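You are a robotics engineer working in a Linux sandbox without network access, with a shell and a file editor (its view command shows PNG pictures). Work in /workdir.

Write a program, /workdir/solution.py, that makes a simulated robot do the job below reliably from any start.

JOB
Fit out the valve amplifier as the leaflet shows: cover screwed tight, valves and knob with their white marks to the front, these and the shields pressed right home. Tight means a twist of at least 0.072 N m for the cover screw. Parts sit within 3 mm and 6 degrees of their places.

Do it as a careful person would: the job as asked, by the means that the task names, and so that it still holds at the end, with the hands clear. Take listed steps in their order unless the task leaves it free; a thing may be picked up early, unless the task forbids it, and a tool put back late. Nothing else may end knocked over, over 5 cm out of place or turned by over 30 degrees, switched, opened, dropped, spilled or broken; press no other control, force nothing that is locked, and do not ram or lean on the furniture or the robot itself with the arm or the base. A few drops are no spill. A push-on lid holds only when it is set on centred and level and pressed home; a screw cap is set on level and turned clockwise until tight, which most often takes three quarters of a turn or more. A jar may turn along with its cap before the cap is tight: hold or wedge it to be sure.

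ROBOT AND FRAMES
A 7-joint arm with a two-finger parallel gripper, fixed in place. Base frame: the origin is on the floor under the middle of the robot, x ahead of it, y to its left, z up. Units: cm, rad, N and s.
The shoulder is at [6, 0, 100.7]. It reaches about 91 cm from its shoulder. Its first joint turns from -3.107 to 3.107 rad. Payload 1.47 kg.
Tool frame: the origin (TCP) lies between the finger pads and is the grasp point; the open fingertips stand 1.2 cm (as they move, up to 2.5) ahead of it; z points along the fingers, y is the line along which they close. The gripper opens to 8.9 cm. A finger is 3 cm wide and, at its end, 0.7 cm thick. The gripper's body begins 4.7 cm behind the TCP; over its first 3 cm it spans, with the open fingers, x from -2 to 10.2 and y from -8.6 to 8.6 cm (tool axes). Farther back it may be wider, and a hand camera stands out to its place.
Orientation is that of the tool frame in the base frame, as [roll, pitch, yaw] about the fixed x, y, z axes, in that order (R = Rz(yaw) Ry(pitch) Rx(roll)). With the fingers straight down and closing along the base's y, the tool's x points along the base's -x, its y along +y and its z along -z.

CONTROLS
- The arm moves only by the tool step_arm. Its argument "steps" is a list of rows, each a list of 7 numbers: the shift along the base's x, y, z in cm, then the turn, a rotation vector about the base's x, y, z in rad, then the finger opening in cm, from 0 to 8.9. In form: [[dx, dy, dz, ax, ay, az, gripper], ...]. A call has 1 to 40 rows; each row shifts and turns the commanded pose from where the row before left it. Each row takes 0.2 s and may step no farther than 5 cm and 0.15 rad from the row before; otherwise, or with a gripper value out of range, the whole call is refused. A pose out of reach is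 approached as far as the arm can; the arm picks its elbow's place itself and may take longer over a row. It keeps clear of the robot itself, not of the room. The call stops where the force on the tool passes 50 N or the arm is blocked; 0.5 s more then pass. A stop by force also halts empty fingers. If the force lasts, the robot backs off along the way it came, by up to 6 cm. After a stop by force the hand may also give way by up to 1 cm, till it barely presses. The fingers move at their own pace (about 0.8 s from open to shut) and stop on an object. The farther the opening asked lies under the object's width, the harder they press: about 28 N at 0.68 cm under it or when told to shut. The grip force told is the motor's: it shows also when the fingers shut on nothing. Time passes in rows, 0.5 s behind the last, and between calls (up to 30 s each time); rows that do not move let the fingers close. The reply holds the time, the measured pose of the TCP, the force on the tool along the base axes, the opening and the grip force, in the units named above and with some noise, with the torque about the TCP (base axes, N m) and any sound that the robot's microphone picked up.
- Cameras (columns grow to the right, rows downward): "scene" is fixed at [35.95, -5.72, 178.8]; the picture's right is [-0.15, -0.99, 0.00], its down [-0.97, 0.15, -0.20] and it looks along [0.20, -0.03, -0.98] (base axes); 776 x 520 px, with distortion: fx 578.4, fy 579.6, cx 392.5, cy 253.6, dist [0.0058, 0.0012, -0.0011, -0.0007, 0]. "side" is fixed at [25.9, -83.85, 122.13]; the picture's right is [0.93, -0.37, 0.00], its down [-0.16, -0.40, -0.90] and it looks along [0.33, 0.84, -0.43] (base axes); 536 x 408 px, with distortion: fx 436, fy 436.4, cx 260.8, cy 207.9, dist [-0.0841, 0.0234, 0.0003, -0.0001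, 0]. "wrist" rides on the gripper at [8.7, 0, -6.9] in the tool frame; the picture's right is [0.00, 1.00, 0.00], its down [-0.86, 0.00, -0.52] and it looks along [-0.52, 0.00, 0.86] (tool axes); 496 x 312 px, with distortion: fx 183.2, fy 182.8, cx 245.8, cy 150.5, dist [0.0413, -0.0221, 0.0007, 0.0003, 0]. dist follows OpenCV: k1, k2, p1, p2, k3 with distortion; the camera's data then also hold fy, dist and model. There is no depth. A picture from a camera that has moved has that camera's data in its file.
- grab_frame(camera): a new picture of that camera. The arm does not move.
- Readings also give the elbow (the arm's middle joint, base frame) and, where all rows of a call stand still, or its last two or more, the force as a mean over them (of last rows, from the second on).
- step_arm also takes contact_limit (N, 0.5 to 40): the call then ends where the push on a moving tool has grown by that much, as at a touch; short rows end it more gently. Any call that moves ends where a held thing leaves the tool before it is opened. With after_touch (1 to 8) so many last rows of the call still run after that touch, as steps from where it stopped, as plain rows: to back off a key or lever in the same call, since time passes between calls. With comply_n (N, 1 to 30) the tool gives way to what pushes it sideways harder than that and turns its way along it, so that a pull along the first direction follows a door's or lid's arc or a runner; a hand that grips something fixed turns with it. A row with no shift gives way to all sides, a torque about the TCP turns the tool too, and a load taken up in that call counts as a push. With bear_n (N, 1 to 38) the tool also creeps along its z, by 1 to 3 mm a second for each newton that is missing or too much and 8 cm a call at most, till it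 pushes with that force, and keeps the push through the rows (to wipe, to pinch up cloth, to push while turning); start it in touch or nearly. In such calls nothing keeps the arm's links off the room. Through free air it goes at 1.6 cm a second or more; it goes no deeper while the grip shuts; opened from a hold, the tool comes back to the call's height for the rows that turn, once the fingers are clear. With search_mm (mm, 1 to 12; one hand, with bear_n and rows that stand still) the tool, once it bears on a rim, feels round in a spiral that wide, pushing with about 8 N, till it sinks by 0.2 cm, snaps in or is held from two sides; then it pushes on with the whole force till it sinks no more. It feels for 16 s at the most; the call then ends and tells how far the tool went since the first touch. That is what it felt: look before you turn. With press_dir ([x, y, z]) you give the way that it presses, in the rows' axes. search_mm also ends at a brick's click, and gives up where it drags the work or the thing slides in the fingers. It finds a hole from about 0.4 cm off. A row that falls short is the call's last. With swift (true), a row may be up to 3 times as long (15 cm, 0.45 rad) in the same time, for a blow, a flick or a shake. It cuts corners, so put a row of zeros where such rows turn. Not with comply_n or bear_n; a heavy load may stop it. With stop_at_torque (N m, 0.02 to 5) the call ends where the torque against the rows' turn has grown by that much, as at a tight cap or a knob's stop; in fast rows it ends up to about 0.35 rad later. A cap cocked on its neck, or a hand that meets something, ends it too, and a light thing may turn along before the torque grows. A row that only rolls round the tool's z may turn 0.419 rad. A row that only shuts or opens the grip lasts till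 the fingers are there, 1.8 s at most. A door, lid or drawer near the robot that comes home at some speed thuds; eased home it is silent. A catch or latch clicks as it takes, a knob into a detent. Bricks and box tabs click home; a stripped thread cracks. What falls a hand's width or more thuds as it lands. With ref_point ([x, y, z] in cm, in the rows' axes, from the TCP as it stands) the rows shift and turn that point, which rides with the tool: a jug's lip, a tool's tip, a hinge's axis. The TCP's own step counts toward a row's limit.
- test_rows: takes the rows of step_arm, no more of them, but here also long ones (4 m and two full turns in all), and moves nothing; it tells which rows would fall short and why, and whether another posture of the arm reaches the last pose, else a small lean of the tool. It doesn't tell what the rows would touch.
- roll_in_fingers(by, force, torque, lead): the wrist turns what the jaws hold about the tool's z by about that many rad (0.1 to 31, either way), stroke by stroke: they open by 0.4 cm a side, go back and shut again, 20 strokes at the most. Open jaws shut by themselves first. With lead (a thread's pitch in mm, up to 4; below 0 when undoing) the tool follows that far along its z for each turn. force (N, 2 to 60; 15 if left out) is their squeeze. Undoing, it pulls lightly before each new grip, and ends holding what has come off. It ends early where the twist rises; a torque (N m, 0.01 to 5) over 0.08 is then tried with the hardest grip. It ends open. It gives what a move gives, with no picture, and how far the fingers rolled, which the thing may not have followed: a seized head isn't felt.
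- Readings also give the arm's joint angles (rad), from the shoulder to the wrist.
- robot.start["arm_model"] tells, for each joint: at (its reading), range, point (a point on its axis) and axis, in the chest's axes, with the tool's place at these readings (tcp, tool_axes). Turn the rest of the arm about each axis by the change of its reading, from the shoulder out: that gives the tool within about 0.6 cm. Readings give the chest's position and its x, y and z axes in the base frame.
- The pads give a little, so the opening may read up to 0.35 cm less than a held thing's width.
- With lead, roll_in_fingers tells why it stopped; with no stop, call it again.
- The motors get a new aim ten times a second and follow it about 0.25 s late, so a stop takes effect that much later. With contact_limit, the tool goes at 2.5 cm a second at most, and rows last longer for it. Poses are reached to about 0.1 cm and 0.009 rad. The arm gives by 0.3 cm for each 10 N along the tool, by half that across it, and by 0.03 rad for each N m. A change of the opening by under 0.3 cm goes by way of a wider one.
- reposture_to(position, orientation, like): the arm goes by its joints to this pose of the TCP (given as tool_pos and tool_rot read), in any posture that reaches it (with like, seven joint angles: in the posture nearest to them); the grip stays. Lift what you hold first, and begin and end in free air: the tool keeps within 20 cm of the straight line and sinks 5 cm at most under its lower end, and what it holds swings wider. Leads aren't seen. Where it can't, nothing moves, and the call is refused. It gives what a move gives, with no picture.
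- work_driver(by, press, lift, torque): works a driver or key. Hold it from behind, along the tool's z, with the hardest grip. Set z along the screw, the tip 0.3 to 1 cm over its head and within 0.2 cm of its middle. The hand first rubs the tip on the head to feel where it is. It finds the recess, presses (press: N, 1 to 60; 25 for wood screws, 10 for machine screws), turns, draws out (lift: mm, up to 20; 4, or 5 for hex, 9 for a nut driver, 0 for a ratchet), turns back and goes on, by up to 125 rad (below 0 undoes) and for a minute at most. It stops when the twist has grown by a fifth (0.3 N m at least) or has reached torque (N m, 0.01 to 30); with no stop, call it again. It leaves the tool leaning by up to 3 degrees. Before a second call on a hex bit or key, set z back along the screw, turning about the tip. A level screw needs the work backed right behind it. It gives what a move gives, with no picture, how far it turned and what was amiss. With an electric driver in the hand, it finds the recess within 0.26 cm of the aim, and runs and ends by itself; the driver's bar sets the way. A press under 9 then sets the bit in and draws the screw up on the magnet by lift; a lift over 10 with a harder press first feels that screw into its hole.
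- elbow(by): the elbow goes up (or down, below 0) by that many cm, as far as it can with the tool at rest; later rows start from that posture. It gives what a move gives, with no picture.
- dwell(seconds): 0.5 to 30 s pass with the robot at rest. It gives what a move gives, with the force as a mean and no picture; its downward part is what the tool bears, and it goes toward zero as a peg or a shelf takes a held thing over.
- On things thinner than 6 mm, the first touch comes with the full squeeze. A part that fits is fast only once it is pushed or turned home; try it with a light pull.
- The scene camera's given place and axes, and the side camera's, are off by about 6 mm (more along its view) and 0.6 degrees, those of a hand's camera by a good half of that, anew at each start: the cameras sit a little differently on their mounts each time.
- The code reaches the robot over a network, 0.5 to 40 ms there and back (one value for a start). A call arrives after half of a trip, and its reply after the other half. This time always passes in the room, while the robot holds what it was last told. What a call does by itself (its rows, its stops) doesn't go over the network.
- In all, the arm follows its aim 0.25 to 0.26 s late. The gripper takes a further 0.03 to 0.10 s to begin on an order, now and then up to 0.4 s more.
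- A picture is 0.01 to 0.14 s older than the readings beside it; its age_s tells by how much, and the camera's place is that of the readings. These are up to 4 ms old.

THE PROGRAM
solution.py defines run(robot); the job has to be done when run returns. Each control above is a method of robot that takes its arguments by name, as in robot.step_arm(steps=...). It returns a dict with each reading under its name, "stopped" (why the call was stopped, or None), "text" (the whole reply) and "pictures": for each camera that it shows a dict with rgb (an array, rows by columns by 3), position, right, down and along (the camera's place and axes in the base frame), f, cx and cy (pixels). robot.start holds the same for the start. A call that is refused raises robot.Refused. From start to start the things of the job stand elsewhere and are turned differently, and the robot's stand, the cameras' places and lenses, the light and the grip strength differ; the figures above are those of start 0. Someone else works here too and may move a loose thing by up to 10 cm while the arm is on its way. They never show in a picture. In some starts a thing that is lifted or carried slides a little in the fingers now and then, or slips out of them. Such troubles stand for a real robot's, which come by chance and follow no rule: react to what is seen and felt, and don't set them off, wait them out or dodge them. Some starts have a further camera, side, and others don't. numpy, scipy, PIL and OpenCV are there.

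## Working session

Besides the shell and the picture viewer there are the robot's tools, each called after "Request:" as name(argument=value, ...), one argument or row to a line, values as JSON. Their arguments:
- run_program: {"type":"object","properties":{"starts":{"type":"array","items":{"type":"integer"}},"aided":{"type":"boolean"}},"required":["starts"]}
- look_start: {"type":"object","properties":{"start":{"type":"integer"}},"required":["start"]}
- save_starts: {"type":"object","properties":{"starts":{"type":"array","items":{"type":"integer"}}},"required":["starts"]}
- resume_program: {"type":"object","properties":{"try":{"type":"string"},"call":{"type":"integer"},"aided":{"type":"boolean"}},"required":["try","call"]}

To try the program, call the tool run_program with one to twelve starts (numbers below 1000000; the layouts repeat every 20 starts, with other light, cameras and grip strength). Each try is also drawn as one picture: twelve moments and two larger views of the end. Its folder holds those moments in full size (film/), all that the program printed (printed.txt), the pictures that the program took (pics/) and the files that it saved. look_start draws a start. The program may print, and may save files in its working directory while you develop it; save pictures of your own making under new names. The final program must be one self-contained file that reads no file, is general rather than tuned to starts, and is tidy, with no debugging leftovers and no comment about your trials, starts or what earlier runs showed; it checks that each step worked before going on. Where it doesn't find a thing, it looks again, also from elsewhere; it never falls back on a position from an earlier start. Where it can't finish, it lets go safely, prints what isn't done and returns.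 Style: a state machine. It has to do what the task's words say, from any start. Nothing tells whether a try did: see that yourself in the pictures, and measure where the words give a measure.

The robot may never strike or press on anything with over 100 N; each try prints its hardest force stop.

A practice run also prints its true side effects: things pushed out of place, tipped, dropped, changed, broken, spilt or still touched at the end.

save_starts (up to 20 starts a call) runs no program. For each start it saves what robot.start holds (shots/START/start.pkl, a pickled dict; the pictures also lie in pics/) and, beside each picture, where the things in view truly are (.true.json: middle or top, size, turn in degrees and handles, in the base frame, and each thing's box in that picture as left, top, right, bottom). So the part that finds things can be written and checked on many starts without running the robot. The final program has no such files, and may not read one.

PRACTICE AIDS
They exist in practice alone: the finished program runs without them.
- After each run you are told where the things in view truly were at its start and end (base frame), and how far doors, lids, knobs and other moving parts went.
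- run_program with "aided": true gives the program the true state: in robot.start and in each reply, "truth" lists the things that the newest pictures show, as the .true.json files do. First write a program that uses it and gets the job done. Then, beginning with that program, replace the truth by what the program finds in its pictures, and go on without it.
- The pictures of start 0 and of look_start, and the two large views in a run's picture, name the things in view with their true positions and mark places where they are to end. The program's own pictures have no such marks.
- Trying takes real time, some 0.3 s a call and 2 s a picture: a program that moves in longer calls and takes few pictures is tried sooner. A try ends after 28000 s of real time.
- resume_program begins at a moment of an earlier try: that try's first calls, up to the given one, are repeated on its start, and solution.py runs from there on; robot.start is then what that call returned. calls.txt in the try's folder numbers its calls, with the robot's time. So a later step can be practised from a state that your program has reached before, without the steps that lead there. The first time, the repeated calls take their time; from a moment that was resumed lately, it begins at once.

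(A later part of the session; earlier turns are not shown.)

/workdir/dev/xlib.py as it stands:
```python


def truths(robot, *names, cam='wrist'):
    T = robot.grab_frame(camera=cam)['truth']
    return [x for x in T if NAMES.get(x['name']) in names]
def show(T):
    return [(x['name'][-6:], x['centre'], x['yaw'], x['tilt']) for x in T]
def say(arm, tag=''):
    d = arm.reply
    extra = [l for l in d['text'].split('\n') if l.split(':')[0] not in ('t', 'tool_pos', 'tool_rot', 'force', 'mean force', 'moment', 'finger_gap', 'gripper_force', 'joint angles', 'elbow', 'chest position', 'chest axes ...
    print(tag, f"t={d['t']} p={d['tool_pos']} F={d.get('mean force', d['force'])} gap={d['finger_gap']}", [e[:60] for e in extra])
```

```bash
cd /workdir; cat src/b_plan.py
```

```text
# --------------------------------------------------------------------------------------------------- planning

MAX_ROLL = 2.8          # the last joint stays inside this
LOW_GAP = 2.0           # how far a carried part keeps off what it passes
CLUTTER = 2.0           # height of what may lie on the bench unseen
MAKESHIFT = 20.0        # cost of a pose that is taken only where nothing else will do
LEANS = np.radians([0, 7, -7, 13, -13, 19, -19, 25, -25, 32, -32, 40, -40])
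TOOL_LEANS = np.radians(np.arange(0, 81, 5))
# Leans and spins for taking a fallen part: the first four can tumble it, the others only move it to a better place.
PINCHES = np.radians([(60, 0), (50, 0), (-30, 180), (-40, 180), *itertools.product((0, 20, -20), (0, 180, 90, -90))])
# How far off its middle and how much higher than usual each kind may be held where room is short.
SHIFTS = {kind: ((0.0,), (0.0,)) for kind in KINDS} | {
    'cover': ((0.0, 1.0, -1.0, 2.0, -2.0, 3.0, -3.0), (0.0, 0.7, 1.4)), 'knob': ((0.0, 0.9, -0.9), (0.0, 0.3, 0.6)),
    'tool': ((0.0, 1.2), (0.0,))}


def hand_spheres(opening):
    """Spheres (x, y, z, radius) in the tool frame that fill out the hand."""
    half, tip = opening / 2, tip_length(opening)
    spheres = [(0, 0, -7.0, 2.5), (0, 0, -17, 4.5), (0, 0, -22, 4.8),
               (9.3, 0, -8, 2.1), (6, 0, -10.6, 1.3), (-4.2, 0, -9.4, 2.0), (-4.2, 0, -11.4, 2.0)]
    pivot, knuckle = np.array([half + 1.1, tip - 4.4]), np.array([4.2 + 0.72 * half, tip - 6.7 - 0.28 * half])
    for side in (-1, 1):
        spheres += [(x, side * (half + out), tip - back, r) for x in (-1.0, 1.0)
                    for out, back, r in ((0.35, 0.5, 0.5), (0.45, 1.5, 0.65), (0.6, 2.7, 0.8))]
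        spheres += [(0, side * y, z, 1.55) for y, z in (pivot, (pivot + knuckle) / 2, knuckle, (knuckle + (4.5, -9.5)) / 2)]
        spheres += [(0, side * y, z, r) for y, z, r in ((2.9, -6.9, 2.5), (2.3, -9.8, 3.1), (1.6, -12.8, 3.7))]
    return np.array(spheres, float)


def prism_gaps(points, prisms):
    """Level distance from points to the outlines of upright prisms, one column for each prism."""
    dx, dy = points[..., 0, None] - prisms[:, 0], points[..., 1, None] - prisms[:, 1]
    c, s = np.cos(prisms[:, 2]), np.sin(prisms[:, 2])
    u, v = np.abs(c * dx + s * dy) - prisms[:, 3], np.abs(c * dy - s * dx) - prisms[:, 4]
    return np.hypot(np.maximum(u, 0), np.maximum(v, 0)) + np.minimum(np.maximum(u, v), 0) - prisms[:, 5]


class Kinematics:
    """The arm with its elbow straight up, solved for many poses at once."""

    def __init__(self, start):
        model, chest = start['arm_model'], np.array(start['chest axes']).T
        points = np.array(model['point']) @ chest.T + start['chest position']
        tcp = chest @ model['tcp'] + start['chest position']
        self.shoulder, elbow, wrist = points[1], points[3], points[5]
        self.upper, self.fore = np.linalg.norm(elbow - self.shoulder), np.linalg.norm(wrist - elbow)
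        self.fore_skew = math.acos(unit(wrist - elbow) @ unit(chest @ model['axis'][4]))
        self.upper_skew = math.acos(unit(elbow - self.shoulder) @ unit(chest @ model['axis'][2]))
        local = Rotation.from_euler('xyz', start['tool_rot']).inv().apply(wrist - tcp)
        self.hand, self.offset = -local[2], math.hypot(*local[:2])
        self.roll_zero = model['at'][6] + math.atan2(local[1], local[0])

    def azimuth(self, point):
        return math.atan2(point[1] - self.shoulder[1], point[0] - self.shoulder[0])

    def polar(self, pose, roll=0.0):
        """Azimuth, radius, height, yaw from the azimuth (wound as the last joint's roll tells), tilt."""
        azimuth, radius = self.azimuth(pose), math.dist(pose[:2], self.shoulder[:2])
        return np.array([azimuth, radius, pose[2], wrap(pose[3] - azimuth + roll) - roll, pose[4]])

    def from_polar(self, polar):
        azimuth, radius, z, yaw, tilt = np.moveaxis(polar, -1, 0)
        return np.stack([self.shoulder[0] + radius * np.cos(azimuth), self.shoulder[1] + radius * np.sin(azimuth),
                         z, yaw + azimuth, tilt], -1)

    def solve(self, poses):
        """Joint angles, the wrist's place and the reach that is left, for each pose."""
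        axes = tool_axes(poses[:, 3], poses[:, 4])
        along = axes[:, :, 2]
        hub = poses[:, :3] - self.hand * along
        forward = unit((hub - self.shoulder) * [1, 1, 0])
        for _ in range(10):
            out = unit(forward - along * np.sum(forward * along, 1, keepdims=True))
            wrist = hub - self.offset * out
            x, y, z = (wrist - self.shoulder).T
            span = np.sqrt(x * x + y * y + z * z)
            reached = np.minimum(span, self.upper + self.fore - 1e-3)
            rise, base = np.arcsin(z / span), np.arctan2(y, x)
            at_wrist = np.arccos(np.clip((self.fore ** 2 + reached ** 2 - self.upper ** 2) / (2 * self.fore * reached), -1, 1))
            slope = rise - at_wrist - self.fore_skew
            forward = np.stack([np.cos(base) * np.cos(slope), np.sin(base) * np.cos(slope), np.sin(slope)], 1)
        at_shoulder = np.arcsin(np.clip(np.sin(at_wrist) * self.fore / self.upper, -1, 1))
        left = np.stack([-np.sin(base), np.cos(base), 0 * base], 1)
        hinge = unit(np.cross(forward, along))
        joints = np.stack([
            base, math.pi / 2 - rise - at_shoulder - self.upper_skew, 0 * base,
            at_shoulder + at_wrist + self.upper_skew + self.fore_skew,
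            np.arctan2(np.sum(np.cross(left, hinge) * forward, 1), np.sum(left * hinge, 1)),
            np.arccos(np.clip(np.sum(forward * along, 1), -1, 1)),
            wrap(self.roll_zero - np.arctan2(-np.sum(out * axes[:, :, 1], 1), -np.sum(out * axes[:, :, 0], 1)))], 1)
        return joints, wrist, self.upper + self.fore - span

    @staticmethod
    def strain(joints, spare):
        """0 for an easy posture, 1 at the edge of what the arm follows well."""
        return np.maximum.reduce([(3.0 - spare) / 2.5, (0.65 - joints[:, 5]) / 0.3, (joints[:, 3] - 2.6) / 0.3,
                                  (np.abs(joints[:, 6]) - MAX_ROLL + 0.3) / 0.3, (np.abs(joints[:, 4]) - 1.2) / 0.5,
                                  0 * spare])


class Planner:
    """Chooses holds and paths that the arm can follow and that keep the hand off the known things."""

    def __init__(self, kinematics, world):
        self.kin, self.world = kinematics, world
        self.whim = 0.0         # chance added to all costs, so that a step that has failed is tried in another way
        self.dice = np.random.default_rng(0)

    def judge(self, poses, spheres, prisms):
        """Strain, clearance from known things and clearance from unknown ground, for each pose."""
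        joints, wrist, spare = self.kin.solve(poses)
        centres = poses[:, None, :3] + np.einsum('nij,kj->nki', tool_axes(poses[:, 3], poses[:, 4]), spheres[:, :3])
        centres, radii = np.concatenate([centres, wrist[:, None]], 1), np.r_[spheres[:, 3], 7.0]
        aside, above = prism_gaps(centres, prisms), centres[..., 2, None] - prisms[:, 6]
        gaps = np.hypot(np.maximum(aside, 0), np.maximum(above, 0)) + np.minimum(np.maximum(aside, above), 0)
        large = radii > 1.5
        unknown = self.world.unknown_gaps(centres[:, large], self.kin.shoulder) - radii[large]
        return self.kin.strain(joints, spare), (gaps.min(2) - radii).min(1), unknown.min(1), joints[:, 6]

    def cost(self, poses, spheres, prisms, least=0.15):
        """Cost of each of several short runs of poses; infinite where the hand cannot go."""
        strain, gap, unknown, _ = (a.reshape(poses.shape[:2]) for a in self.judge(poses.reshape(-1, 5), spheres, prisms))
        strain, gap, unknown = strain.max(1), gap.min(1), unknown.min(1)
        cost = 2 * strain ** 2 + 3 * np.maximum(1.3 - gap, 0) ** 2 + 0.4 * np.maximum(0.5 - unknown, 0)
        cost += MAKESHIFT * ((strain > 1) | (gap < least)) + self.whim * self.dice.random(len(cost))
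        return np.where((strain > 1.15) | (gap < least - 0.3), np.inf, cost)

    def hover(self, grasp, thing):
        """The pose from which the hand looks at a thing and goes in to it."""
        top = max(thing.foot[2] + KINDS[thing.kind].height + 5.0, self.world.bench + 11.5)
        way = UP if thing.kind in FALLEN else -tool_axes(*grasp[3:])[:, 2] / math.cos(grasp[4])
        return shifted(grasp, way * (top - grasp[2]))

    def choose_hold(self, thing, place):
        """The cheapest hold that serves both where the thing stands and at its place, after its cost."""
        spins = np.radians(np.arange(-180, 180, {'cover': 180, 'tool': 90}.get(thing.kind, 10)))
        leans, places = (TOOL_LEANS, HEADS) if thing.kind == 'tool' else (LEANS, [place])
        spheres, prisms = hand_spheres(Hold.planned(thing.kind, 0.0, 0.0).opening), self.world.prisms_at(thing)
        best, pull_out = (math.inf, None), self.world.pull_out(thing)
        for extra, aside, higher in sorted((0.15 * a * a + 0.7 * h, a, h) for a, h in itertools.product(*SHIFTS[thing.kind])):
            if extra >= best[0]:
                break
            holds, picks = [], []
            for lean, spin in itertools.product(leans, spins):
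                hold = Hold.planned(thing.kind, lean, spin, aside, higher)
                grasp = hold.pose(thing.foot, thing.yaw)
                if hold.bite() > 0.4:
                    hover = self.hover(grasp, thing)
                    holds.append(hold)
                    picks.append([grasp, (2 * grasp + hover) / 3, hover, shifted(grasp, UP * pull_out)])
            if not holds:
                continue
            cost = self.cost(np.array(picks), spheres, prisms) + extra
            cost += [self.own_cost(hold) + 0.05 * abs(self.kin.polar(pick[0])[3]) for hold, pick in zip(holds, picks)]
            for index in np.argsort(cost):
                if cost[index] < best[0]:
                    setting = max(self.choose_yaw(holds[index], each)[1] for each in places)
                    best = min(best, (cost[index] + setting, holds[index]), key=lambda option: option[0])
        return best

    @staticmethod
    def own_cost(hold):
        """An upright hand is best, but its camera should see a valve's stripe, and the screwdriver's top and side."""
        leaning = 0.006 * (math.degrees(hold.lean) - 22.0 * (hold.kind == 'tool')) ** 2
        return leaning + (hold.spin ** 2 + 6 * max(abs(hold.spin) - 0.5, 0) ** 2) * (hold.kind in VALVES)

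    def choose_yaw(self, hold, place):
        """The part's yaw at its place, where that is free, and the cost of setting it there."""
        if place.turn is None:
            yaws = hold.spin + np.radians(np.arange(-180, 180, 15))
        else:
            yaws = self.world.chassis.yaw + place.turn + np.array([0.0, math.pi] if place.kind == 'cover' else [0.0])
        stages = ((place.home - 0.3, -0.35 * (place.kind == 'tool')), (place.meet, 0.0), (place.clear + 2.0, 0.0))
        poses = np.array([[hold.pose(self.world.site(place) + UP * height, yaw + turn) for height, turn in stages] for yaw in yaws])
        cost = self.cost(poses, hand_spheres(hold.opening), self.world.prisms(around=place))
        cost += 0.05 * np.abs([self.kin.polar(run[0])[3] for run in poses])
        return float(yaws[np.argmin(cost)]), float(cost.min())

    def pinch_cost(self, hold, foot, yaws, prisms, loaded=False):
        """Cost of a hold on a fallen part at each of some yaws. The wrist, which may be low, had best stay over known ground."""
        poses = np.array([hold.pose(foot, yaw) for yaw in yaws])
        spheres = np.r_[hand_spheres(hold.opening), hold.spheres()[::2] if loaded else np.zeros((0, 4))]
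        cost = self.cost(poses[:, None] + np.outer((0.0, 3.0, 8.0), (0, 0, 1, 0, 0)), spheres, prisms)
        wrists = poses[:, :3] - self.kin.hand * tool_axes(poses[:, 3], poses[:, 4])[:, :, 2]
        return cost + 0.25 * hold.tumbles * self.world.away(wrists).clip(0.0) + [0.2 * abs(self.kin.polar(pose)[3]) for pose in poses]

    def choose_pinch(self, thing):
        """The cheapest hold by which a fallen part can be taken and set down: cost, hold, and the part with that hold's yaw."""
        yaws = thing.yaw + np.linspace(0.0, 2 * math.pi, FALLEN[thing.kind][3], endpoint=False)
        prisms, options, best = self.world.prisms_at(thing), [], (math.inf, None, thing)
        for pinch, aside, snug in itertools.product(PINCHES, (0.0, 0.5, -0.5, 1.0, -1.0), (False, True)):
            hold = Hold.pinch(thing.kind, *pinch, aside, snug)
            by_ends = hold.width != KINDS[thing.kind].width
            if hold.width < 8.3 and not (aside and (hold.tumbles or by_ends)):
                cost = self.pinch_cost(hold, thing.foot, yaws, prisms) + 3.0 * (not hold.tumbles) + 1.5 * by_ends + abs(aside) + snug
                options.append((cost.min(), hold, replace(thing, yaw=yaws[np.argmin(cost)])))
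        for cost, hold, part in sorted(options, key=lambda option: option[0])[:10]:
            if cost + 0.5 < best[0]:
                best = min(best, (cost + self.choose_rest(hold, thing.foot)[0], hold, part), key=lambda option: option[0])
        return best

    def choose_rest(self, hold, start):
        """Cost, spot and hand pose for setting a fallen part down. If it only gets moved, there must be room to tumble it there."""
        yaws, best = np.radians(np.arange(-180, 180, 15)), (math.inf, None, None)
        for extra, spot in sorted(self.world.free_spots(start), key=lambda option: option[0]):
            if extra >= best[0]:
                break
            prisms = self.world.prisms_at(Thing(hold.kind, spot))
            cost = extra + self.pinch_cost(hold.tumbled(), spot, yaws, prisms, loaded=True)
            if not hold.tumbles and cost.min() < best[0]:
                cost += np.min([self.pinch_cost(Hold.pinch(hold.kind, *pinch), spot, yaws, prisms) for pinch in PINCHES[:4]], axis=0)
            best = min(best, (cost.min(), spot, hold.tumbled().pose(spot, yaws[np.argmin(cost)])), key=lambda option: option[0])
        return best

    def choose_press(self, hold, place, yaw):
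        """The shut fingertips on a part's top, told as a hold of that part; as upright as the arm's reach allows."""
        for lean in np.linspace(0.0, hold.lean, 4):
            corner = np.array([-1.2 * np.clip(lean / 0.1, -1, 1), 0.0, 2.5])
            press = Hold(hold.kind, corner + tool_axes(0.0, lean).T @ DOWN * KINDS[hold.kind].height, lean, hold.spin)
            poses = np.array([[press.pose(self.world.site(place) + UP * height, yaw) for height in (place.home, place.meet + 1)]])
            if self.cost(poses, hand_spheres(0.0), self.world.prisms(around=place))[0] < MAKESHIFT:
                break
        return press

    def view(self, target, start, height, side=None, slant=0.4, yaws=np.arange(-2.5, 2.6, 0.5), tilts=(0.0, 0.3, -0.3, 0.6)):
        """A pose near start with the camera about that high over the target, and by that slant to that side of it."""
        azimuth, poses, extras = self.kin.azimuth(target), [], []
        for yaw, tilt, off, higher in itertools.product(yaws, tilts, (0.4, 0.2, 0.6), (0.0, 4.0, -4.0)):
            axes = tool_axes(azimuth + yaw, tilt)
            sight = axes @ [-off, 0.0, 1.0]
            camera = target + sight / sight[2] * (height + higher)
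            pose = np.r_[camera - axes @ CAMERA_IN_TOOL, azimuth + yaw, tilt]
            extra = 0.02 * math.dist(pose[:3], start[:3]) + 0.25 * abs(yaw - self.kin.polar(start)[3])
            extra += 0.5 * abs(tilt) + 1.5 * abs(off - 0.4) + 0.1 * abs(higher) + 5 * max(0.8 + sight[2] / np.linalg.norm(sight), 0)
            extra += 0.15 * max(self.world.away(pose[:3] - self.kin.hand * axes[:, 2]) - 12.0, 0.0)
            if side is not None:
                extra += 0.5 * np.linalg.norm((camera - target)[:2] - slant * height * rot_z(side)[:2, 0])
            poses.append([pose])
            extras.append(extra)
        cost = self.cost(np.array(poses), hand_spheres(8.9), self.world.prisms(), least=2.0) + extras
        if not np.isfinite(cost.min()):
            raise NoWay('there is no pose to look from')
        return poses[np.argmin(cost)][0]

    def between(self, corners, pace=3.2):
        """Poses along the legs that join polar corners, one for each row of a move."""
        poses = []
        for a, b in zip(corners, corners[1:]):
            d = b - a
            length = math.sqrt((d[0] * max(a[1], b[1])) ** 2 + d[1] ** 2 + d[2] ** 2)
            count = math.ceil(max(length / pace, math.hypot(d[3] + d[0], d[4]) / 0.125) - 1e-6)
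            poses += [a + d * k / count for k in range(1, count + 1)]
        return self.kin.from_polar(np.array(poses or [corners[-1]]))

    def route(self, start, roll, goal, spheres, held):
        """A path that keeps clear, or None. A part is carried low where that can be done."""
        ends, prisms = np.array([start, goal]), self.world.prisms()
        end_strain, end_gap, _, _ = self.judge(ends, spheres, prisms)
        a, b = self.kin.polar(start, roll), self.kin.polar(goal)

        def wanted_gap(path, margin, axes=3):
            away = np.linalg.norm(path[:, None, :axes] - ends[:, :axes], axis=2)
            return np.minimum((end_gap + 0.25 * away).min(1), margin)

        def best_of(paths, margin, per_height):
            best = (math.inf, None)
            for path in sorted(paths, key=len):
                if 0.03 * len(path) >= best[0]:
                    break
                strain, gap, unknown, rolls = self.judge(path, spheres, prisms)
                wanted = wanted_gap(path, margin)
                allowed = np.interp(np.arange(len(path)), (4, 16), (max(end_strain[0] + 0.1, 1.2), 1.2))
                jumps = np.abs(np.diff(rolls))[3:]
                if (strain > allowed).any() or (jumps > 0.6).any() or (gap < wanted_gap(path, 0.8, 2) - 0.3).any():
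                    continue
                cost = 0.03 * len(path) + 1.5 * max((wanted - gap).max(), 0) + 0.3 * max(-unknown.min(), 0)
                cost += 10.0 * max(strain.max() - max(*end_strain, 1.0), 0)
                best = min(best, (cost + per_height * (path[:, 2] - ends[:, 2].min()).sum(), path), key=lambda option: option[0])
            return best[1]

        path = None
        if held not in (None, 'tool'):
            tracks = [np.r_[[start], self.between(corners, 1.5)] for corners in self.tracks(a, b)]
            path = best_of([self.skim(track, ends, spheres, prisms, wanted_gap(track, LOW_GAP, 2)) for track in tracks], LOW_GAP, 0.01)
        return best_of(map(self.between, self.arches(a, b, held == 'tool')), 3.0, 0.0) if path is None else path

    @staticmethod
    def arches(a, b, steady):
        """Polar corners of ways that go up, across and down; steady ones keep the tilt."""
        yield [a, b]
        for rise, radius, early in itertools.product((0, 3, 6, 10, 14, 19), (99, 98, 68, 62, 54, 45), (0.0, 0.5, 1.0)):
            if (radius < 98 and radius >= max(a[1], b[1])) or (early and radius == 99):
                continue
            height, sides = max(a[2], b[2]) + rise, []
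            for end in (a, b):
                straight = np.r_[end[:2], end[2] + early * (height - end[2]), end[3:]]
                upright = radius < 99 and not steady
                sides.append([end, straight, np.r_[end[0], min(end[1], radius), height, end[3], end[4] * (not upright)]])
            yield sides[0] + sides[1][::-1]

    def tracks(self, a, b):
        """Polar corners of level ways: the direct one, and those over the free ends of the chassis' deck."""
        b = np.r_[b[:2], a[2], b[3:]]
        yield [a, b]
        for u, v in itertools.product((-7.0, -1.0), (-14.0, 14.0)):
            spot = self.world.chassis.point(u, v)
            before, after = (math.dist(spot[:2], self.kin.from_polar(end)[:2]) for end in (a, b))
            middle = a + (b - a) * before / (before + after)
            yield [a, np.r_[self.kin.polar(np.r_[spot, 0.0, 0.0])[:2], middle[2:]], b]

    def skim(self, track, ends, spheres, prisms, aside):
        """Raise a level track, in ramps, over all that it passes closer than aside, and join it to its ends."""
        centres = track[:, None, :3] + np.einsum('nij,kj->nki', tool_axes(track[:, 3], track[:, 4]), spheres[:, :3])
        passed = prism_gaps(centres, prisms) - spheres[:, 3, None] < np.maximum(aside - 0.05, 0.0)[:, None, None]
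        ground = np.where(passed, prisms[:, 6], 0.0).max(2).clip(self.world.bench + CLUTTER)
        needed = track[:, 2] + (ground + LOW_GAP + spheres[:, 3] - centres[..., 2]).max(1)
        needed[[0, -1]] = np.maximum(needed[[0, -1]], ends[:, 2])
        rows = np.arange(len(track))
        path = np.c_[track[:, :2], (needed - 2.0 * np.abs(rows[:, None] - rows)).max(1), track[:, 3:]]
        up, down = (np.linspace(low, high, 1 + math.ceil((high[2] - low[2]) / 2.0))
                    for low, high in ((ends[0], path[0]), (np.r_[ends[1, :3], path[-1, 3:]], path[-1])))
        return np.r_[up[1:], path[1:], down[::-1][1:]]


class World:
    """What is known of the bench."""

    def __init__(self):
        self.chassis = None
        self.loose = []         # holders, and the parts that stand by themselves
        self.emptied = set()    # the holders' holes that parts were taken from
        self.fitted = []        # places that have their part
        self.visited = []       # outlines of parts that were taken away: free ground

    @property
    def bench(self):
        return BENCH_Z if self.chassis is None else self.chassis.foot[2]

    def site(self, place):
        return self.chassis.point(place.u, place.v, DECK)

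    def at_home(self, place, chassis=None):
        chassis = chassis or self.chassis
        return Thing(place.kind, chassis.point(place.u, place.v, DECK + place.home), chassis.yaw + (place.turn or 0.0))

    def contents(self, holder):
        return [Thing(kind, holder.point(*at), wrap(holder.yaw + math.pi), hole=(holder.kind, number))
                for number, (kind, *at) in enumerate(HOLES.get(holder.kind, ())) if (holder.kind, number) not in self.emptied]

    def seats(self, kind):
        """How a part may stand that has fallen onto a place for its kind, or back into a hole of its holder."""
        places = [place for place in PLACES if place.kind == kind and place not in self.fitted]
        seats = [self.at_home(replace(place, home=height)) for place in places for height in {place.home, place.meet}]
        return seats + [Thing(kind, holder.point(*at)) for holder in self.loose
                        for number, (of, *at) in enumerate(HOLES.get(holder.kind, ())) if of == kind and (holder.kind, number) in self.emptied]

    def unfitted(self):
        return self.loose + [thing for holder in self.loose for thing in self.contents(holder)]

    def of_kind(self, kind):
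        return [thing for thing in self.unfitted() if thing.kind == kind]

    def wanted(self, kind):
        """How many things of a kind should stand about."""
        return 1 if kind in HOLES else sum(place.kind == kind and place not in self.fitted for place in PLACES)

    def lacks(self, kind):
        """Whether too few things of a kind are known, not counting those that were looked for in vain."""
        return sum(thing.score > 0 for thing in self.of_kind(kind)) < self.wanted(kind)

    def doubt(self, kind):
        for thing in self.of_kind(kind):
            thing.score = 0.0

    def is_free(self, thing, others):
        """Whether a thing could stand there, beside the chassis and these others."""
        prisms = np.array([other.prism() for other in [self.chassis, *others]])
        return prism_gaps(thing.foot, prisms).min() > 0.3 * KINDS[thing.kind].width

    def merge(self, kind, found, picture):
        """Take new finds as the last word. Former ones stay while too few are known, first those that are out of view."""
        former = [thing for thing in self.of_kind(kind) if all(math.dist(thing.foot, new.foot) > 3.0 for new in found)]
        former.sort(key=lambda thing: (thing.score == 0, bool(picture.shows(thing.foot))))
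        self.loose = [thing for thing in self.loose if thing.kind != kind] + (found + former)[:self.wanted(kind)]

    def take(self, part):
        self.loose = [thing for thing in self.loose if not thing.is_like(part)]
        self.emptied.add(part.hole)
        if part.kind != 'tool':
            self.visited.append(part.prism())

    def restore(self, part):
        self.emptied.discard(part.hole)
        if part.hole is None:
            self.loose.append(part)

    def ground(self, points, without=None):
        """The points of the known things' tops, or of the bench, that lie over or under these."""
        prisms = self.prisms(without)
        return np.c_[points[:, :2], np.where(prism_gaps(points, prisms) < 0, prisms[:, 6], 0.0).max(1).clip(self.bench)]

    def free_spots(self, near):
        """Spots to set a part down on, after their costs: where parts were taken from, and the open stretches of the deck."""
        spots = [(0.3 * math.hypot(*shift), self.ground(np.array([outline[:3] + shift]))[0])
                 for outline in self.visited for shift in np.r_[circle(3.0, 6), np.zeros((1, 3))]]
        spots = [(cost, spot) for cost, spot in spots if spot[2] == self.bench]
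        spots += [(1.0, self.chassis.point(u, side * v, DECK)) for u, v in OPEN_DECK for side in (-1, 1)]
        return [(cost + 0.02 * math.dist(spot, near), spot) for cost, spot in spots]

    def pull_out(self, thing):
        """How far a part must rise straight up to be free of what it stands in."""
        return max(self.ground(thing.foot[None], thing)[0, 2] - thing.foot[2], 0.0) + 1.0

    def hole_offset(self, cover, place):
        """How far the cover's hole is off the post at a screw's place."""
        return (cover.point(place.v, 0.0) - self.site(place))[:2]

    def prisms(self, without=None, around=None):
        """Outlines (x, y, yaw, half sizes, radius, top) of the obstacles, less those that the hand works at."""
        rows = [thing.prism() for thing in self.unfitted() if not thing.is_like(without)]
        own = [(*self.chassis.point(u, v)[:2], self.chassis.yaw, a, b, r, self.bench + DECK + h) for u, v, a, b, r, h in FIXTURES]
        own += [self.at_home(place).prism() for place in self.fitted] + [self.chassis.prism()]
        if around is not None:
            own = [row for row in own if prism_gaps(self.site(around), np.array([row]))[0] > 0]
        return np.array(rows + own + [(0.0, 0.0, 0.0, 0.0, 0.0, 500.0, self.bench - 1.5)])

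    def prisms_at(self, thing):
        """The obstacles for a hand that takes a thing; its fingertips may come close to what that stands on."""
        rows = self.prisms(without=thing)
        rows[(prism_gaps(thing.foot, rows) < 0) & (rows[:, 6] < thing.foot[2] + 1.2), 6] -= 1.5
        return rows

    def away(self, points):
        """How far points are out over ground that is not known."""
        known = [thing.prism() for thing in self.loose if 'stand' not in thing.kind]
        return prism_gaps(points, np.array(known + self.visited + [self.chassis.prism()])).min(-1) - 4.0

    def unknown_gaps(self, points, shoulder):
        """Behind the work, ground that is not known is taken to rise like a leaning leaflet."""
        behind = np.linalg.norm(points[..., :2] - shoulder[:2], axis=-1) - math.dist(self.chassis.foot[:2], shoulder[:2]) - 14.0
        over = points[..., 2] - self.bench
        return np.maximum((over - 2.2 * np.minimum(self.away(points), behind)) / 2.42, over - 32.0)
```

```bash
cd /workdir; cat src/e_arm.py
```

```text
# ------------------------------------------------------------------------------------------------ arm and eyes

CHASSIS_FIT = 0.62      # with most of its landmarks hidden, the chassis fits nearly this well in wrong places
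BODY_EDGE = 0.69        # slope of the hand camera's line of sight past the gripper's body


class Arm:
    """The robot's controls in terms of hand poses."""

    def __init__(self, robot):
        self.robot, self.opening = robot, min(robot.start['finger_gap'], 8.9)
        self.snapped = False        # whether the part in work has been heard to snap home
        self.note(robot.start)

    def note(self, reply):
        self.reply, self.gap, self.joints = reply, reply['finger_gap'], np.array(reply['joint angles'])
        self.position = np.array(reply['tool_pos'], float)
        self.axes = Rotation.from_euler('xyz', reply['tool_rot']).as_matrix()
        heard = reply.get('text', '').partition('heard')[2].partition('\n')[0]
        if 'snap' in heard or 'pop' in heard:
            self.snapped = heard.rfind('snap') > heard.rfind('pop')

    @property
    def pose(self):
        return np.r_[self.position, math.atan2(self.axes[0, 1], -self.axes[1, 1]), math.atan2(self.axes[2, 0], -self.axes[2, 2])]

    @property
    def load(self):
        """The force that pushes the hand up."""
        return self.reply.get('mean force', self.reply['force'])[2]

    def at(self, point):
        """Where a point of the tool frame is."""
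        return self.position + self.axes @ point

    def step(self, rows, **options):
        """Run rows of shifts and turns; tells whether they all ran."""
        for first in range(0, len(rows), 40):
            steps = [[*map(float, row), float(self.opening)] for row in rows[first:first + 40]]
            self.note(self.robot.step_arm(steps=steps, **options))
            if self.reply['stopped'] or 'out of reach' in self.reply['text']:
                return False
        return True

    def nudge(self, shift, turn=(0.0, 0.0, 0.0)):
        """Shift the hand a little, and rest while the force is read."""
        self.step([np.r_[shift, turn], np.zeros(6), np.zeros(6)])

    def give_way(self, shift, point=None):
        """Nudge the hand, and let it yield to a push from the side; and to a torque about a point of the tool frame."""
        force, turn = np.array(self.reply.get('mean force', self.reply['force'])), np.zeros(3)
        if point is not None:
            lever = self.axes @ point
            turn = np.clip(0.05 * (self.reply['moment'] - np.cross(lever / 100, force)), -0.012, 0.012)
            shift = shift - np.cross(turn, lever)
        self.nudge(shift + np.clip(0.02 * force, -0.08, 0.08) * [1, 1, 0], turn)

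    def rows_through(self, poses):
        turns = Rotation.from_matrix([self.axes, *tool_axes(poses[:, 3], poses[:, 4])])
        return np.c_[np.diff(np.vstack([self.position, poses[:, :3]]), axis=0), (turns[1:] * turns[:-1].inv()).as_rotvec()]

    def follow(self, poses):
        """Go through the poses of a planned path and come to rest; tells whether it got there."""
        return self.step(np.r_[self.rows_through(poses), np.zeros((1, 6))])

    def line(self, pose, pace=0.5, touch=None):
        """Go straight to a pose, by pace for each row; tells whether it got there without a touch."""
        whole = self.rows_through(pose[None])[0]
        count = math.ceil(max(np.linalg.norm(whole[:3]) / pace, np.linalg.norm(whole[3:]) / 0.06, 1))
        return self.step([whole / count] * count, **({'contact_limit': touch} if touch else {}))

    def align(self, pose, point, tolerance=0.05):
        """Nudge the hand until a point of the tool frame lies where it would at this pose.

        The joints move in small jumps, so the tolerance is eased from try to try."""
        axes = tool_axes(*pose[3:])
        for attempt in range(12):
            miss = pose[:3] + axes @ point - self.at(point)
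            turn = Rotation.from_matrix(axes @ self.axes.T).as_rotvec()
            turn *= np.linalg.norm(turn) > 0.007 + 0.001 * attempt
            if np.linalg.norm(miss * [1, 1, 0.4]) < tolerance + 0.004 * attempt and not turn.any():
                return
            row = (0.6 if attempt else 0.9) * np.r_[miss - np.cross(turn, self.axes @ point), turn]
            self.step([row / max(np.linalg.norm(row[:3]), np.linalg.norm(row[3:]) / 0.06, 1.0)])

    def fingers(self, opening):
        self.opening = float(np.clip(opening, 0.0, 8.9))
        self.step(np.zeros((1, 6)))

    def bear(self, force, rows=8, slide=(0.0, 0.0)):
        """Press straight down with a force, sliding sideways at first."""
        steps = np.zeros((rows, 6))
        steps[:3, :2] = np.divide(slide, 3)
        self.step(steps, bear_n=force, press_dir=DOWN.tolist())

    def feel_round(self):
        """Bear on a rim and spiral until what is held sinks in."""
        self.step(np.zeros((4, 6)), bear_n=5.0, search_mm=5.0, press_dir=DOWN.tolist())

    def run_screwdriver(self):
        """Press on the screwdriver, which then runs, for some seconds; tells whether the twist has reached its mark.

        The hand creeps round with the bit, as the stop by torque needs a turn to measure against."""
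        self.step([[0, 0, 0, 0, 0, -0.004]] * 25, bear_n=8.0, press_dir=DOWN.tolist(), stop_at_torque=SCREW_TWIST)
        return 'torque grew' in (self.reply['stopped'] or '') or abs(self.reply['moment'][2]) > 1.5 * SCREW_TWIST

    def reposture(self, joints):
        """Take the posture nearest to these joint angles, by small stages so that the tool stays where it is."""
        pose = {'position': self.position.tolist(), 'orientation': Rotation.from_matrix(self.axes).as_euler('xyz').tolist()}
        for left in range(math.ceil(np.abs(joints - self.joints).max() / 0.4), 0, -1):
            self.note(self.robot.reposture_to(like=(self.joints + (joints - self.joints) / left).tolist(), **pose))
            if self.reply['stopped']:
                raise Trouble(f"the arm was stopped as it raised its elbow: {self.reply['stopped']}")


class Eyes:
    """Takes pictures and finds the things of the job in them."""

    def __init__(self, robot, arm, world):
        self.robot, self.arm, self.world = robot, arm, world
        self.mount = np.zeros(6)
        self.first = None           # the fixed camera's picture from before the work, with its true place and axes

    def hand(self):
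        spheres = hand_spheres(self.arm.gap)
        picture = Picture(self.robot.grab_frame(camera='wrist')['pictures']['wrist'], self.arm.at(CAMERA_IN_TOOL), self.mount)
        self.mask(picture, spheres[spheres[:, 2] > -6.0])
        picture.free[round(picture.centre[1] + BODY_EDGE * picture.focal[1]):] = 0
        return picture

    def mask(self, picture, spheres):
        """Leave out of a picture what these spheres of the tool frame hide."""
        picture.mask_out(self.arm.position + spheres[:, :3] @ self.arm.axes.T, spheres[:, 3] + 0.25)

    def fixed(self):
        """A picture of the fixed camera, less what the arm hides."""
        data = self.robot.grab_frame(camera='scene')['pictures']['scene']
        picture = Picture(data, data['position'])
        if self.first is not None:
            picture.place, picture.axes = self.first.place, self.first.axes
        links = [np.array(self.arm.reply['elbow']), self.arm.at([0.0, 0.0, -30.0]), self.arm.position]
        centres = np.concatenate([np.linspace(a, b, 10) for a, b in zip(links, links[1:])])
        picture.mask_out(centres, np.full(len(centres), 6.0))
        self.mask(picture, hand_spheres(self.arm.gap))
        return picture

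    def correct(self, picture):
        """Shift the fixed camera so that it shows the chassis where the hand's camera has measured it."""
        self.first, true = picture, self.world.chassis
        seen = find_chassis(picture, true.foot, 5.0)
        if seen is not None:
            freedoms = np.r_[level_freedoms(0.3, 0.02), [np.r_[3.0 * unit(true.foot - picture.place), 0, 0, 0]]]
            foot, axes, _ = fit_outline(picture, 'chassis', seen.foot, rot_z(seen.yaw), freedoms)
            turn = rot_z(true.yaw) @ axes.T
            picture.place, picture.axes = true.foot + turn @ (picture.place - foot), turn @ picture.axes

    def novelties(self, part, near, count):
        """Spots where the fixed camera shows edges that it did not show at first, on the scale of a part and near a point."""
        picture, world, size = self.fixed(), self.world, KINDS[part].width / 2
        for place in world.fitted:
            picture.mask_thing(world.at_home(place), 0.6)
        new = np.maximum(picture.edges() - 1.3 * cv2.dilate(self.first.edges(), np.ones((3, 3))) - 0.02, 0.0)
        new = np.minimum(new, 0.15) * cv2.erode(picture.free & self.first.free, np.ones((5, 5)))
        scale, (x, y) = picture.focal[0] / (picture.place[2] - world.bench), picture.project(near)
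        rows, columns = np.indices(new.shape)
        heat = cv2.GaussianBlur(new, (0, 0), size * scale) / (1 + (np.hypot(columns - x, rows - y) / scale / 15.0) ** 2)
        spots = []
        for _ in range(count):
            pixel = cv2.minMaxLoc(heat)[3]
            cv2.circle(heat, pixel, round((1.5 + 1.5 * size) * scale), 0.0, -1)
            ray = np.linspace(picture.on_level(pixel, world.bench + 14.0), picture.on_level(pixel, world.bench), 71)
            under = world.ground(ray)
            spots.append(under[np.argmax(ray[:, 2] < under[:, 2] + 1.5 * size)])
        return spots

    def fit_chassis(self, picture, guess):
        """The chassis by those of its landmarks that its parts do not hide."""
        prisms = np.array([thing.prism() for thing in [guess, *(self.world.at_home(place, guess) for place in self.world.fitted)]])
        return fit_thing(picture, guess, 0.8, 0.07, lambda points: is_hidden(points, picture.place, prisms))

    def refind_chassis(self, picture):
        """The chassis near where it was, or None."""
        former = self.world.chassis
        guesses = [former] + [guess for guess in search(picture, 'chassis', former.foot, 14.0, 4)
                              if abs(wrap(guess.yaw - former.yaw)) < 1.0]
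        best = max((self.fit_chassis(picture, guess) for guess in guesses), key=lambda thing: thing.score)
        return best if best.score > CHASSIS_FIT else None

    def take_stock(self, picture, centre, half, kinds=('stand', 'other stand', 'rack', 'cover', 'shield', 'block', 'knob')):
        """Find the loose things round centre and bring the world up to date; returns what was found.

        A thing that is not where one was known must show better than one that is."""
        world, centre, fresh = self.world, np.r_[centre[:2], self.world.bench], []
        for kind in filter(world.wanted, kinds):
            found, known = [], world.of_kind(kind)
            upright = kind in TOOL_COLOURS and (kind, 0) not in world.emptied
            for guess in search_stand(picture, kind, centre, half) if upright else search(picture, kind, centre, half, 5):
                if guess.score > 0.25 and world.is_free(guess, fresh):
                    former = min(known, key=lambda other: math.dist(other.foot, guess.foot), default=None)
                    moved = math.inf if former is None else math.dist(former.foot, guess.foot)
                    thing = self.verify(picture, guess, former)
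                    if thing.score > (0.5 if moved < 3.0 else 0.56 if world.lacks(kind) else 0.62 if moved < 13.0 else 1.0):
                        found.append(thing)
            found = distinct(found)[:world.wanted(kind)]
            world.merge(kind, found, picture)
            fresh += found
        return fresh

    def verify(self, picture, guess, former):
        """Fit a match by its edges, and check it by what only the real thing has."""
        thing = fit_thing(picture, guess, 0.8, 0.1 * (KINDS[guess.kind].half[0] > 0))
        if thing.kind == 'rack':
            valves = [fit_thing(picture, valve, 0.3).score for valve in self.world.contents(thing)]
            thing.score = 0.5 * thing.score + 0.5 * np.mean([score for score in valves if score] or [thing.score])
        elif thing.kind == 'shield':
            thing.score = 0.5 * (thing.score + guess.score)
        elif thing.kind == 'knob':
            mark, clarity = find_mark(picture, 'knob', thing.foot, np.eye(3))
            thing.yaw, thing.score = mark, thing.score * (clarity > 0.25)
        elif thing.kind in HOLES and former is not None and abs(wrap(thing.yaw - former.yaw)) > math.pi / 2:
            thing.yaw = wrap(thing.yaw + math.pi)
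        return thing

    def part(self, picture, thing, shift):
        """Measure a part where it stands, and tell whether its mark shows; None if it is not there."""
        found = fit_thing(picture, thing, shift, {'cover': 0.1, 'tool': 0.3}.get(thing.kind, 0.0))
        if found.score < (0.36 if thing.kind == 'shield' else 0.5):     # a shield mirrors the bench
            return None, False
        mark = self.mark(picture, thing.kind, found.foot, np.eye(3))
        if mark is not None:
            found.yaw = mark
        return found, mark is not None or thing.kind not in MARKED

    @staticmethod
    def mark(picture, kind, foot, axes):
        """Direction of a part's white mark in these axes; None if it has none or it does not show."""
        if kind not in MARKED:
            return None
        mark, clarity = find_mark(picture, kind, foot, axes)
        if clarity < (0.055 if kind == 'driver' else 0.25):
            return None
        return mark + (find_line(picture, foot, axes @ rot_z(mark), 0.3)[0] if kind == 'knob' else 0.0)

    def held(self, picture, hold):
        """How the part sits in the fingers as the picture has it; None if it does not show."""
        arm, kind, turn = self.arm, hold.kind, 0.0
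        foot, axes, across = arm.at(hold.foot), arm.axes @ hold.axes(), arm.axes[:, 1]
        along = np.cross(across, axes[:, 2])
        if kind == 'screw' or kind in FALLEN:
            return None
        if kind == 'tool':
            foot, axes, score = fit_screwdriver(picture, foot, axes @ rot_z(-hold.spin))
            score -= 0.3
        elif kind == 'knob':
            # Only its line shows against the dark fingers; a shift of that is taken as a slide along the knob's axis.
            turn, apparent, score = find_line(picture, foot, axes, 0.9)
            sight = foot + axes[:, 2] * KINDS['knob'].height - picture.place
            foot = foot - axes[:, 2] * ((apparent - foot) @ along) * (sight @ axes[:, 2]) / (sight @ along)
            score -= 0.4
        else:
            freedoms = np.array([np.r_[0.6 * along, 0, 0, 0], np.r_[0.8 * axes[:, 2], 0, 0, 0],
                                 0.1 * np.r_[np.cross(across, foot - arm.position), across]])
            # The cover's slots also match when they are a few off; the tall parts may have slid far down.
            starts = np.outer(np.arange(-3, 4), along) if kind == 'cover' else np.outer((0.0, -1.3, -2.6), axes[:, 2])
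            fits = [fit_outline(picture, kind, foot + start, axes, freedoms) for start in starts]
            foot, axes, score = max(fits, key=lambda fit: fit[2] - 0.01 * math.dist(fit[0], foot))
            if kind in VALVES:
                centred = fit_outline(picture, kind, foot, axes, np.c_[[0.2 * across, 0.15 * along], np.zeros((2, 3))])[0]
                turn = self.mark(picture, kind, centred, axes) or 0.0
        upright = arm.axes.T @ axes[:, 2]
        seen = Hold(kind, arm.axes.T @ (foot - arm.position), math.atan2(upright[0], -upright[2]), hold.spin + turn)
        return seen if score > 0.4 else None
```

```bash
cd /workdir; cat dev/mk.sh; cat dev/mx.sh; cat dev/tail.py; cat dev/x13.py
```

```text
#!/bin/bash
# mk.sh final | mk.sh "TIGHTEN=False; ..."
cd /workdir
if [ "$1" = final ]; then cat src/[a-z]_*.py > solution.py
else (cat src/[a-z]_*.py dev/tail.py; echo "$1") > solution.py; fi
python3 -m py_compile solution.py && wc -l solution.py
#!/bin/bash
# mx.sh "opts" experiment.py
cd /workdir; (cat src/[a-z]_*.py dev/tail.py; echo "$1"; cat dev/xlib.py $2) > solution.py; python3 -m py_compile solution.py && wc -l solution.py


# ---- development wrapper
import pickle, time, traceback
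np.set_printoptions(precision=2, suppress=True, linewidth=220)
NAMES = {'amplifier chassis': 'chassis', 'transformer cover': 'cover', 'cover screw': 'screw', 'volume knob': 'knob', 'rectifier valve': 'rectifier', 'driver valve': 'driver', 'power valve': 'power', 'valve shield': 'shield', 'valve rack': 'rack', 'cover screw block': 'block', 'blue screwdriver block': 'stand', 'electric cross screwdriver': 'tool'}
PLAIN = ('t', 'tool_pos', 'tool_rot', 'force', 'mean force', 'moment', 'finger_gap', 'gripper_force', 'joint angles', 'elbow', 'chest position', 'chest axes', "joints allow a turn about the tool's z of")
class Spy:
    def __init__(s, robot):
        s.r, s.start, s.Refused, s.log, s.job, s.state, s.truth, s.n = robot, robot.start, robot.Refused, [], None, '', [], 0
    def __getattr__(s, name):
        def call(**kw):
            d = getattr(s.r, name)(**kw); s.n += 1; j = s.job
            if name == 'grab_frame':
                s.truth = d.get('truth', [])
                s.log.append(dict(n=s.n, state=s.state, step=(j.action, j.place.name) if j.steps else None, nsteps=len(j.steps), cam=kw['camera'], pic=d['pictures'][kw['camera']], truth=s.truth,
                                  reply={k: v for k, v in j.arm.reply.items() if k not in ('pictures', 'truth', 'arm_model')}, mount=j.eyes.mount.copy(), holding=j.holding, yaw=j.yaw, opening=j.arm.opening, snapped=j.arm.snapped,
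                                  hold=j.hold and vars(j.hold).copy(), part=j.part and vars(j.part).copy(), chassis=j.world.chassis and vars(j.world.chassis).copy(), bias=j.bias and [vars(b).copy() for b in j.bias], visited=list(j.world.visited),
                                  loose=[vars(t).copy() for t in j.world.loose], emptied=set(j.world.emptied), fitted=[p.name for p in j.world.fitted], corr=j.eyes.first and (j.eyes.first.place, j.eyes.first.axes), lost=j.lost, troubles=j.troubles, spot=vars(s).get('spot')))
            else:
                extra = [l for l in d['text'].split('\n') if l.split(':')[0] not in PLAIN and 'so far' not in l]
                feel = not (j.hold and j.hold.kind in FALLEN) and s.state in ('feel_in', 'press_in', 'press_top', 'drive', 'put_back', 'set_down', 'turn_knob') and j.steps and ('contact_limit' in kw or 'bear_n' in kw or 'mean force' in d and len(kw['steps']) == 3)
                if feel:
                    print(f"      #{s.n} foot", np.array(d['tool_pos']) + Rotation.from_euler('xyz', d['tool_rot']).apply(j.hold.foot) - j.site, 'bear' if 'bear_n' in kw else 'line' if 'contact_limit' in kw else 'nudge', d.get('mean force', d['force']), f"Mz={d['moment'][2]} gap={d['finger_gap']}", [e[:40] for e in extra] or '')
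                elif extra or VERBOSE:
                    print(f"      #{s.n} {name} { {k: v for k, v in kw.items() if k not in ('steps', 'press_dir', 'like', 'position', 'orientation')} } t={d['t']} p={d['tool_pos']} F={d.get('mean force', d['force'])} gap={d['finger_gap']} gf={d['gripper_force']}", [e[:90] for e in extra])
            return d
        return call
    def true(s, kind, near):
        best = None
        for x in s.truth:
            if NAMES.get(x['name']) == kind:
                h = {'chassis': 11.0, 'tool': 30.6}.get(kind, KINDS[kind].height)
                t = Thing(kind, np.array([*x['centre'][:2], x['centre'][2] - h / 2]), wrap(math.radians(x['yaw'] + {'chassis': 90, 'knob': -90}.get(kind, 0))), x['tilt'])
                if best is None or math.dist(t.foot, near) < math.dist(best.foot, near): best = t
        return best
    def cmp(s, tag, t):
        g = s.true(t.kind, t.foot)
        e = wrap(t.yaw - g.yaw) if g else 0
        if t.kind in ('cover', 'block', 'stand'): e = wrap(2 * e) / 2
        if t.kind == 'tool': e = wrap(4 * e) / 4
        if t.kind in ('screw', 'shield'): e = 0
        print(f'   {tag} {t.kind} {t.foot} s={t.score:.2f}', f'err {t.foot - g.foot} yaw {math.degrees(e):.1f} tilt {g.score}' if g else 'no truth')
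class DevJob(Job):
    pass
def traced(name):
    def state(self):
        spy = self.robot; spy.state = name; t0 = time.process_time()
        if name != 'next': print(f"#{spy.n} t={self.arm.reply['t']} {name} {self.place.name if self.steps else ''}")
        place = self.place if self.steps else None
        if name == 'inspect': spy.spot = (spy.n, *self.spots[0]); self.found = None
        try: out = getattr(Job, name)(self)
        finally:
            if name == 'inspect' and self.found is not None:
                f = self.found; c = f.foot + UP * KINDS[f.kind].height / 2
                x = min((x for x in spy.truth if NAMES.get(x['name']) == place.kind), key=lambda x: math.dist(x['centre'], c), default=None)
                print(f'  INSPECT spot {spy.spot[1]} {spy.spot[2]} -> {f.kind} {f.foot} yaw {math.degrees(f.yaw):.0f} s={f.score:.1f}', x and f"err {c - x['centre']} tilt {x['tilt']} yaw {x['yaw']}", f'cpu {time.process_time() - t0:.1f}')
        if name == 'seek': print('  SEEK lost', self.lost, 'spots', [p for p, _ in self.spots], 'true', [x['centre'] for x in spy.truth if NAMES.get(x['name']) == place.kind])
        if name == 'inspect' and out is State.GRASP: print(f'   hold {self.hold.foot} lean {math.degrees(self.hold.lean):.1f} spin {math.degrees(self.hold.spin):.1f}')
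        if name == 'calibrate': print('   mount', np.round(self.eyes.mount, 3).tolist()); spy.cmp('', self.world.chassis)
        if name in ('survey', 'calibrate', 'sweep'): print('   ', [(t.kind, np.round(t.foot[:2], 1).tolist(), round(t.score, 2)) for t in self.world.loose])
        if name in ('locate', 'approach'): spy.cmp('', self.part)
        if name in ('locate', 'grasp', 'carry'): print(f'   hold {self.hold.foot} lean {math.degrees(self.hold.lean):.1f} spin {math.degrees(self.hold.spin):.1f}')
        if name == 'carry':
            A = self.arm.axes @ self.hold.axes(); h = {'tool': 30.6}.get(self.hold.kind, KINDS[self.hold.kind].height) / 2
            spy.cmp('in hand', Thing(self.hold.kind, self.arm.at(self.hold.foot) + h * (A[:, 2] - UP), math.atan2(A[1, 0], A[0, 0])))
            spy.cmp('fit', self.eyes.fit_chassis(self.picture, self.world.chassis))
        if name == 'check':
            if PEEK and spy.log[-1]['state'] != 'check': self.eyes.hand()
            if spy.log[-1]['state'] == 'check': spy.cmp('RESULT', self.world.at_home(place))
            if place.kind == 'screw': spy.cmp('RESULT', self.world.at_home(PLACES[0]))
        return out
    return state
for _s in State:
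    if _s is not State.DONE: setattr(DevJob, _s.name.lower(), traced(_s.name.lower()))
VERBOSE = False; ONLY = None; RESUME = None; FIRST = 'NEXT'; PEEK = True; experiment = None
def make_job(robot):
    spy = Spy(robot)
    if not RESUME:
        spy.job = job = DevJob(spy); return spy, job
    import base64, zlib
    st, e = pickle.loads(zlib.decompress(base64.b64decode(RESUME)))
    spy.start = st; spy.job = job = DevJob(spy); spy.n = e['n']
    job.arm.note(robot.start if 'tool_pos' in robot.start else robot.dwell(seconds=0.5)); job.arm.opening = e['opening']; job.arm.snapped = e['snapped']
    w = job.world; w.chassis = Thing(**e['chassis']); w.loose = [Thing(**t) for t in e['loose']]; w.emptied = e['emptied']; w.visited = e['visited']
    w.fitted = [p for p in PLACES if p.name in e['fitted']]; job.eyes.mount = e['mount']; job.eyes.first = e['corr'] and Picture(e['first'], e['first']['position']); job.eyes.first.place, job.eyes.first.axes = e['corr']; job.lost = e['lost']; job.troubles = e['troubles']; job.calibrated = True
    job.holding = e['holding']; job.hold = e['hold'] and Hold(**e['hold']); job.part = e['part'] and Thing(**e['part']); job.yaw = e.get('yaw', 0.0)
    job.bias = e['bias'] and [Hold(**b) for b in e['bias']]
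    job.steps = job.steps[[(a, p.name) for a, p in job.steps].index(e['step']):]
    return spy, job
def run(robot):
    import sys
    out = sys.stdout; sys.stdout = open('trace.txt', 'w')
    spy, job = make_job(robot)
    job.steps = [s for s in job.steps if ONLY is None or s[1].kind in ONLY]
    try:
        if experiment: experiment(spy, job)
        else: job.run(State[FIRST]) if RESUME else job.run()
    except Exception: traceback.print_exc(file=sys.stdout)
    sys.stdout.close(); sys.stdout = out
    lines = open('trace.txt').read().splitlines()
    for l in [l for l in lines if l and l[0] not in ' #'][-(40 if experiment else 6):]: print(l[:200 if experiment else 120])
    pickle.dump(dict(log=spy.log, start={k: v for k, v in spy.start.items()}), open('log.pkl', 'wb'))
# drop each part once on purpose (often tilted) and let the job recover
def experiment(spy, job):
    arm = job.arm; rng = np.random.default_rng(int(abs(spy.start['pictures']['scene']['position'][0] * 1000)))
    done, carry, give_up = set(), job.carry, job.give_up
    def dropping():
        kind = job.place.kind
        if job.place not in done and kind in DROP:
            done.add(job.place); spy.state = 'drop'
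            job.yaw, _ = job.planner.choose_yaw(job.hold, job.place)
            sp = np.r_[hand_spheres(arm.gap), job.hold.spheres()]
            path = job.planner.route(arm.pose, arm.joints[6], job.over(job.place.clear + 2.0), sp, kind)
            k = min(int(rng.integers(2, 10 if kind == 'cover' else 20)), len(path) - 2)
            rows = arm.rows_through(path); shut = arm.opening
            if rng.random() < TILTED.get(kind, 0):
                arm.step(rows[:k]); job.rise_to(arm.position[2] + 2.5)
                axis = arm.axes[:, 0] * rng.choice([-1, 1]) if rng.random() < 0.6 else arm.axes[:, 1] * np.sign(arm.axes[:, 1] @ np.cross(arm.axes[:, 2], arm.axes[:, 0]))
                arm.step([np.r_[0, 0, 0.3, axis * 0.1]] * int(rng.integers(5, 9)))
                arm.fingers(8.9); at = arm.position
                job.rise_to(job.world.bench + 22); p = arm.pose; p[4] = 0; arm.line(p, pace=2)
            else:
                steps = [[*map(float, r), float(shut if i < k else KINDS[kind].width + 0.8)] for i, r in enumerate(rows[:k + 5])]
                arm.note(spy.step_arm(steps=steps)); at = path[k + 1, :3]
                arm.opening = KINDS[kind].width + 0.8; job.rise_to(job.world.bench + 20)
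            arm.fingers(shut); job.check_grip(at)
        return carry()
    def skip():
        print('SKIPPED', job.place.name)
        if job.holding: return give_up()
        job.lost = None; job.astray = False; job.rise_to(job.world.bench + 22); return job.step_done()
    job.carry, job.give_up = dropping, skip
    job.run()
```

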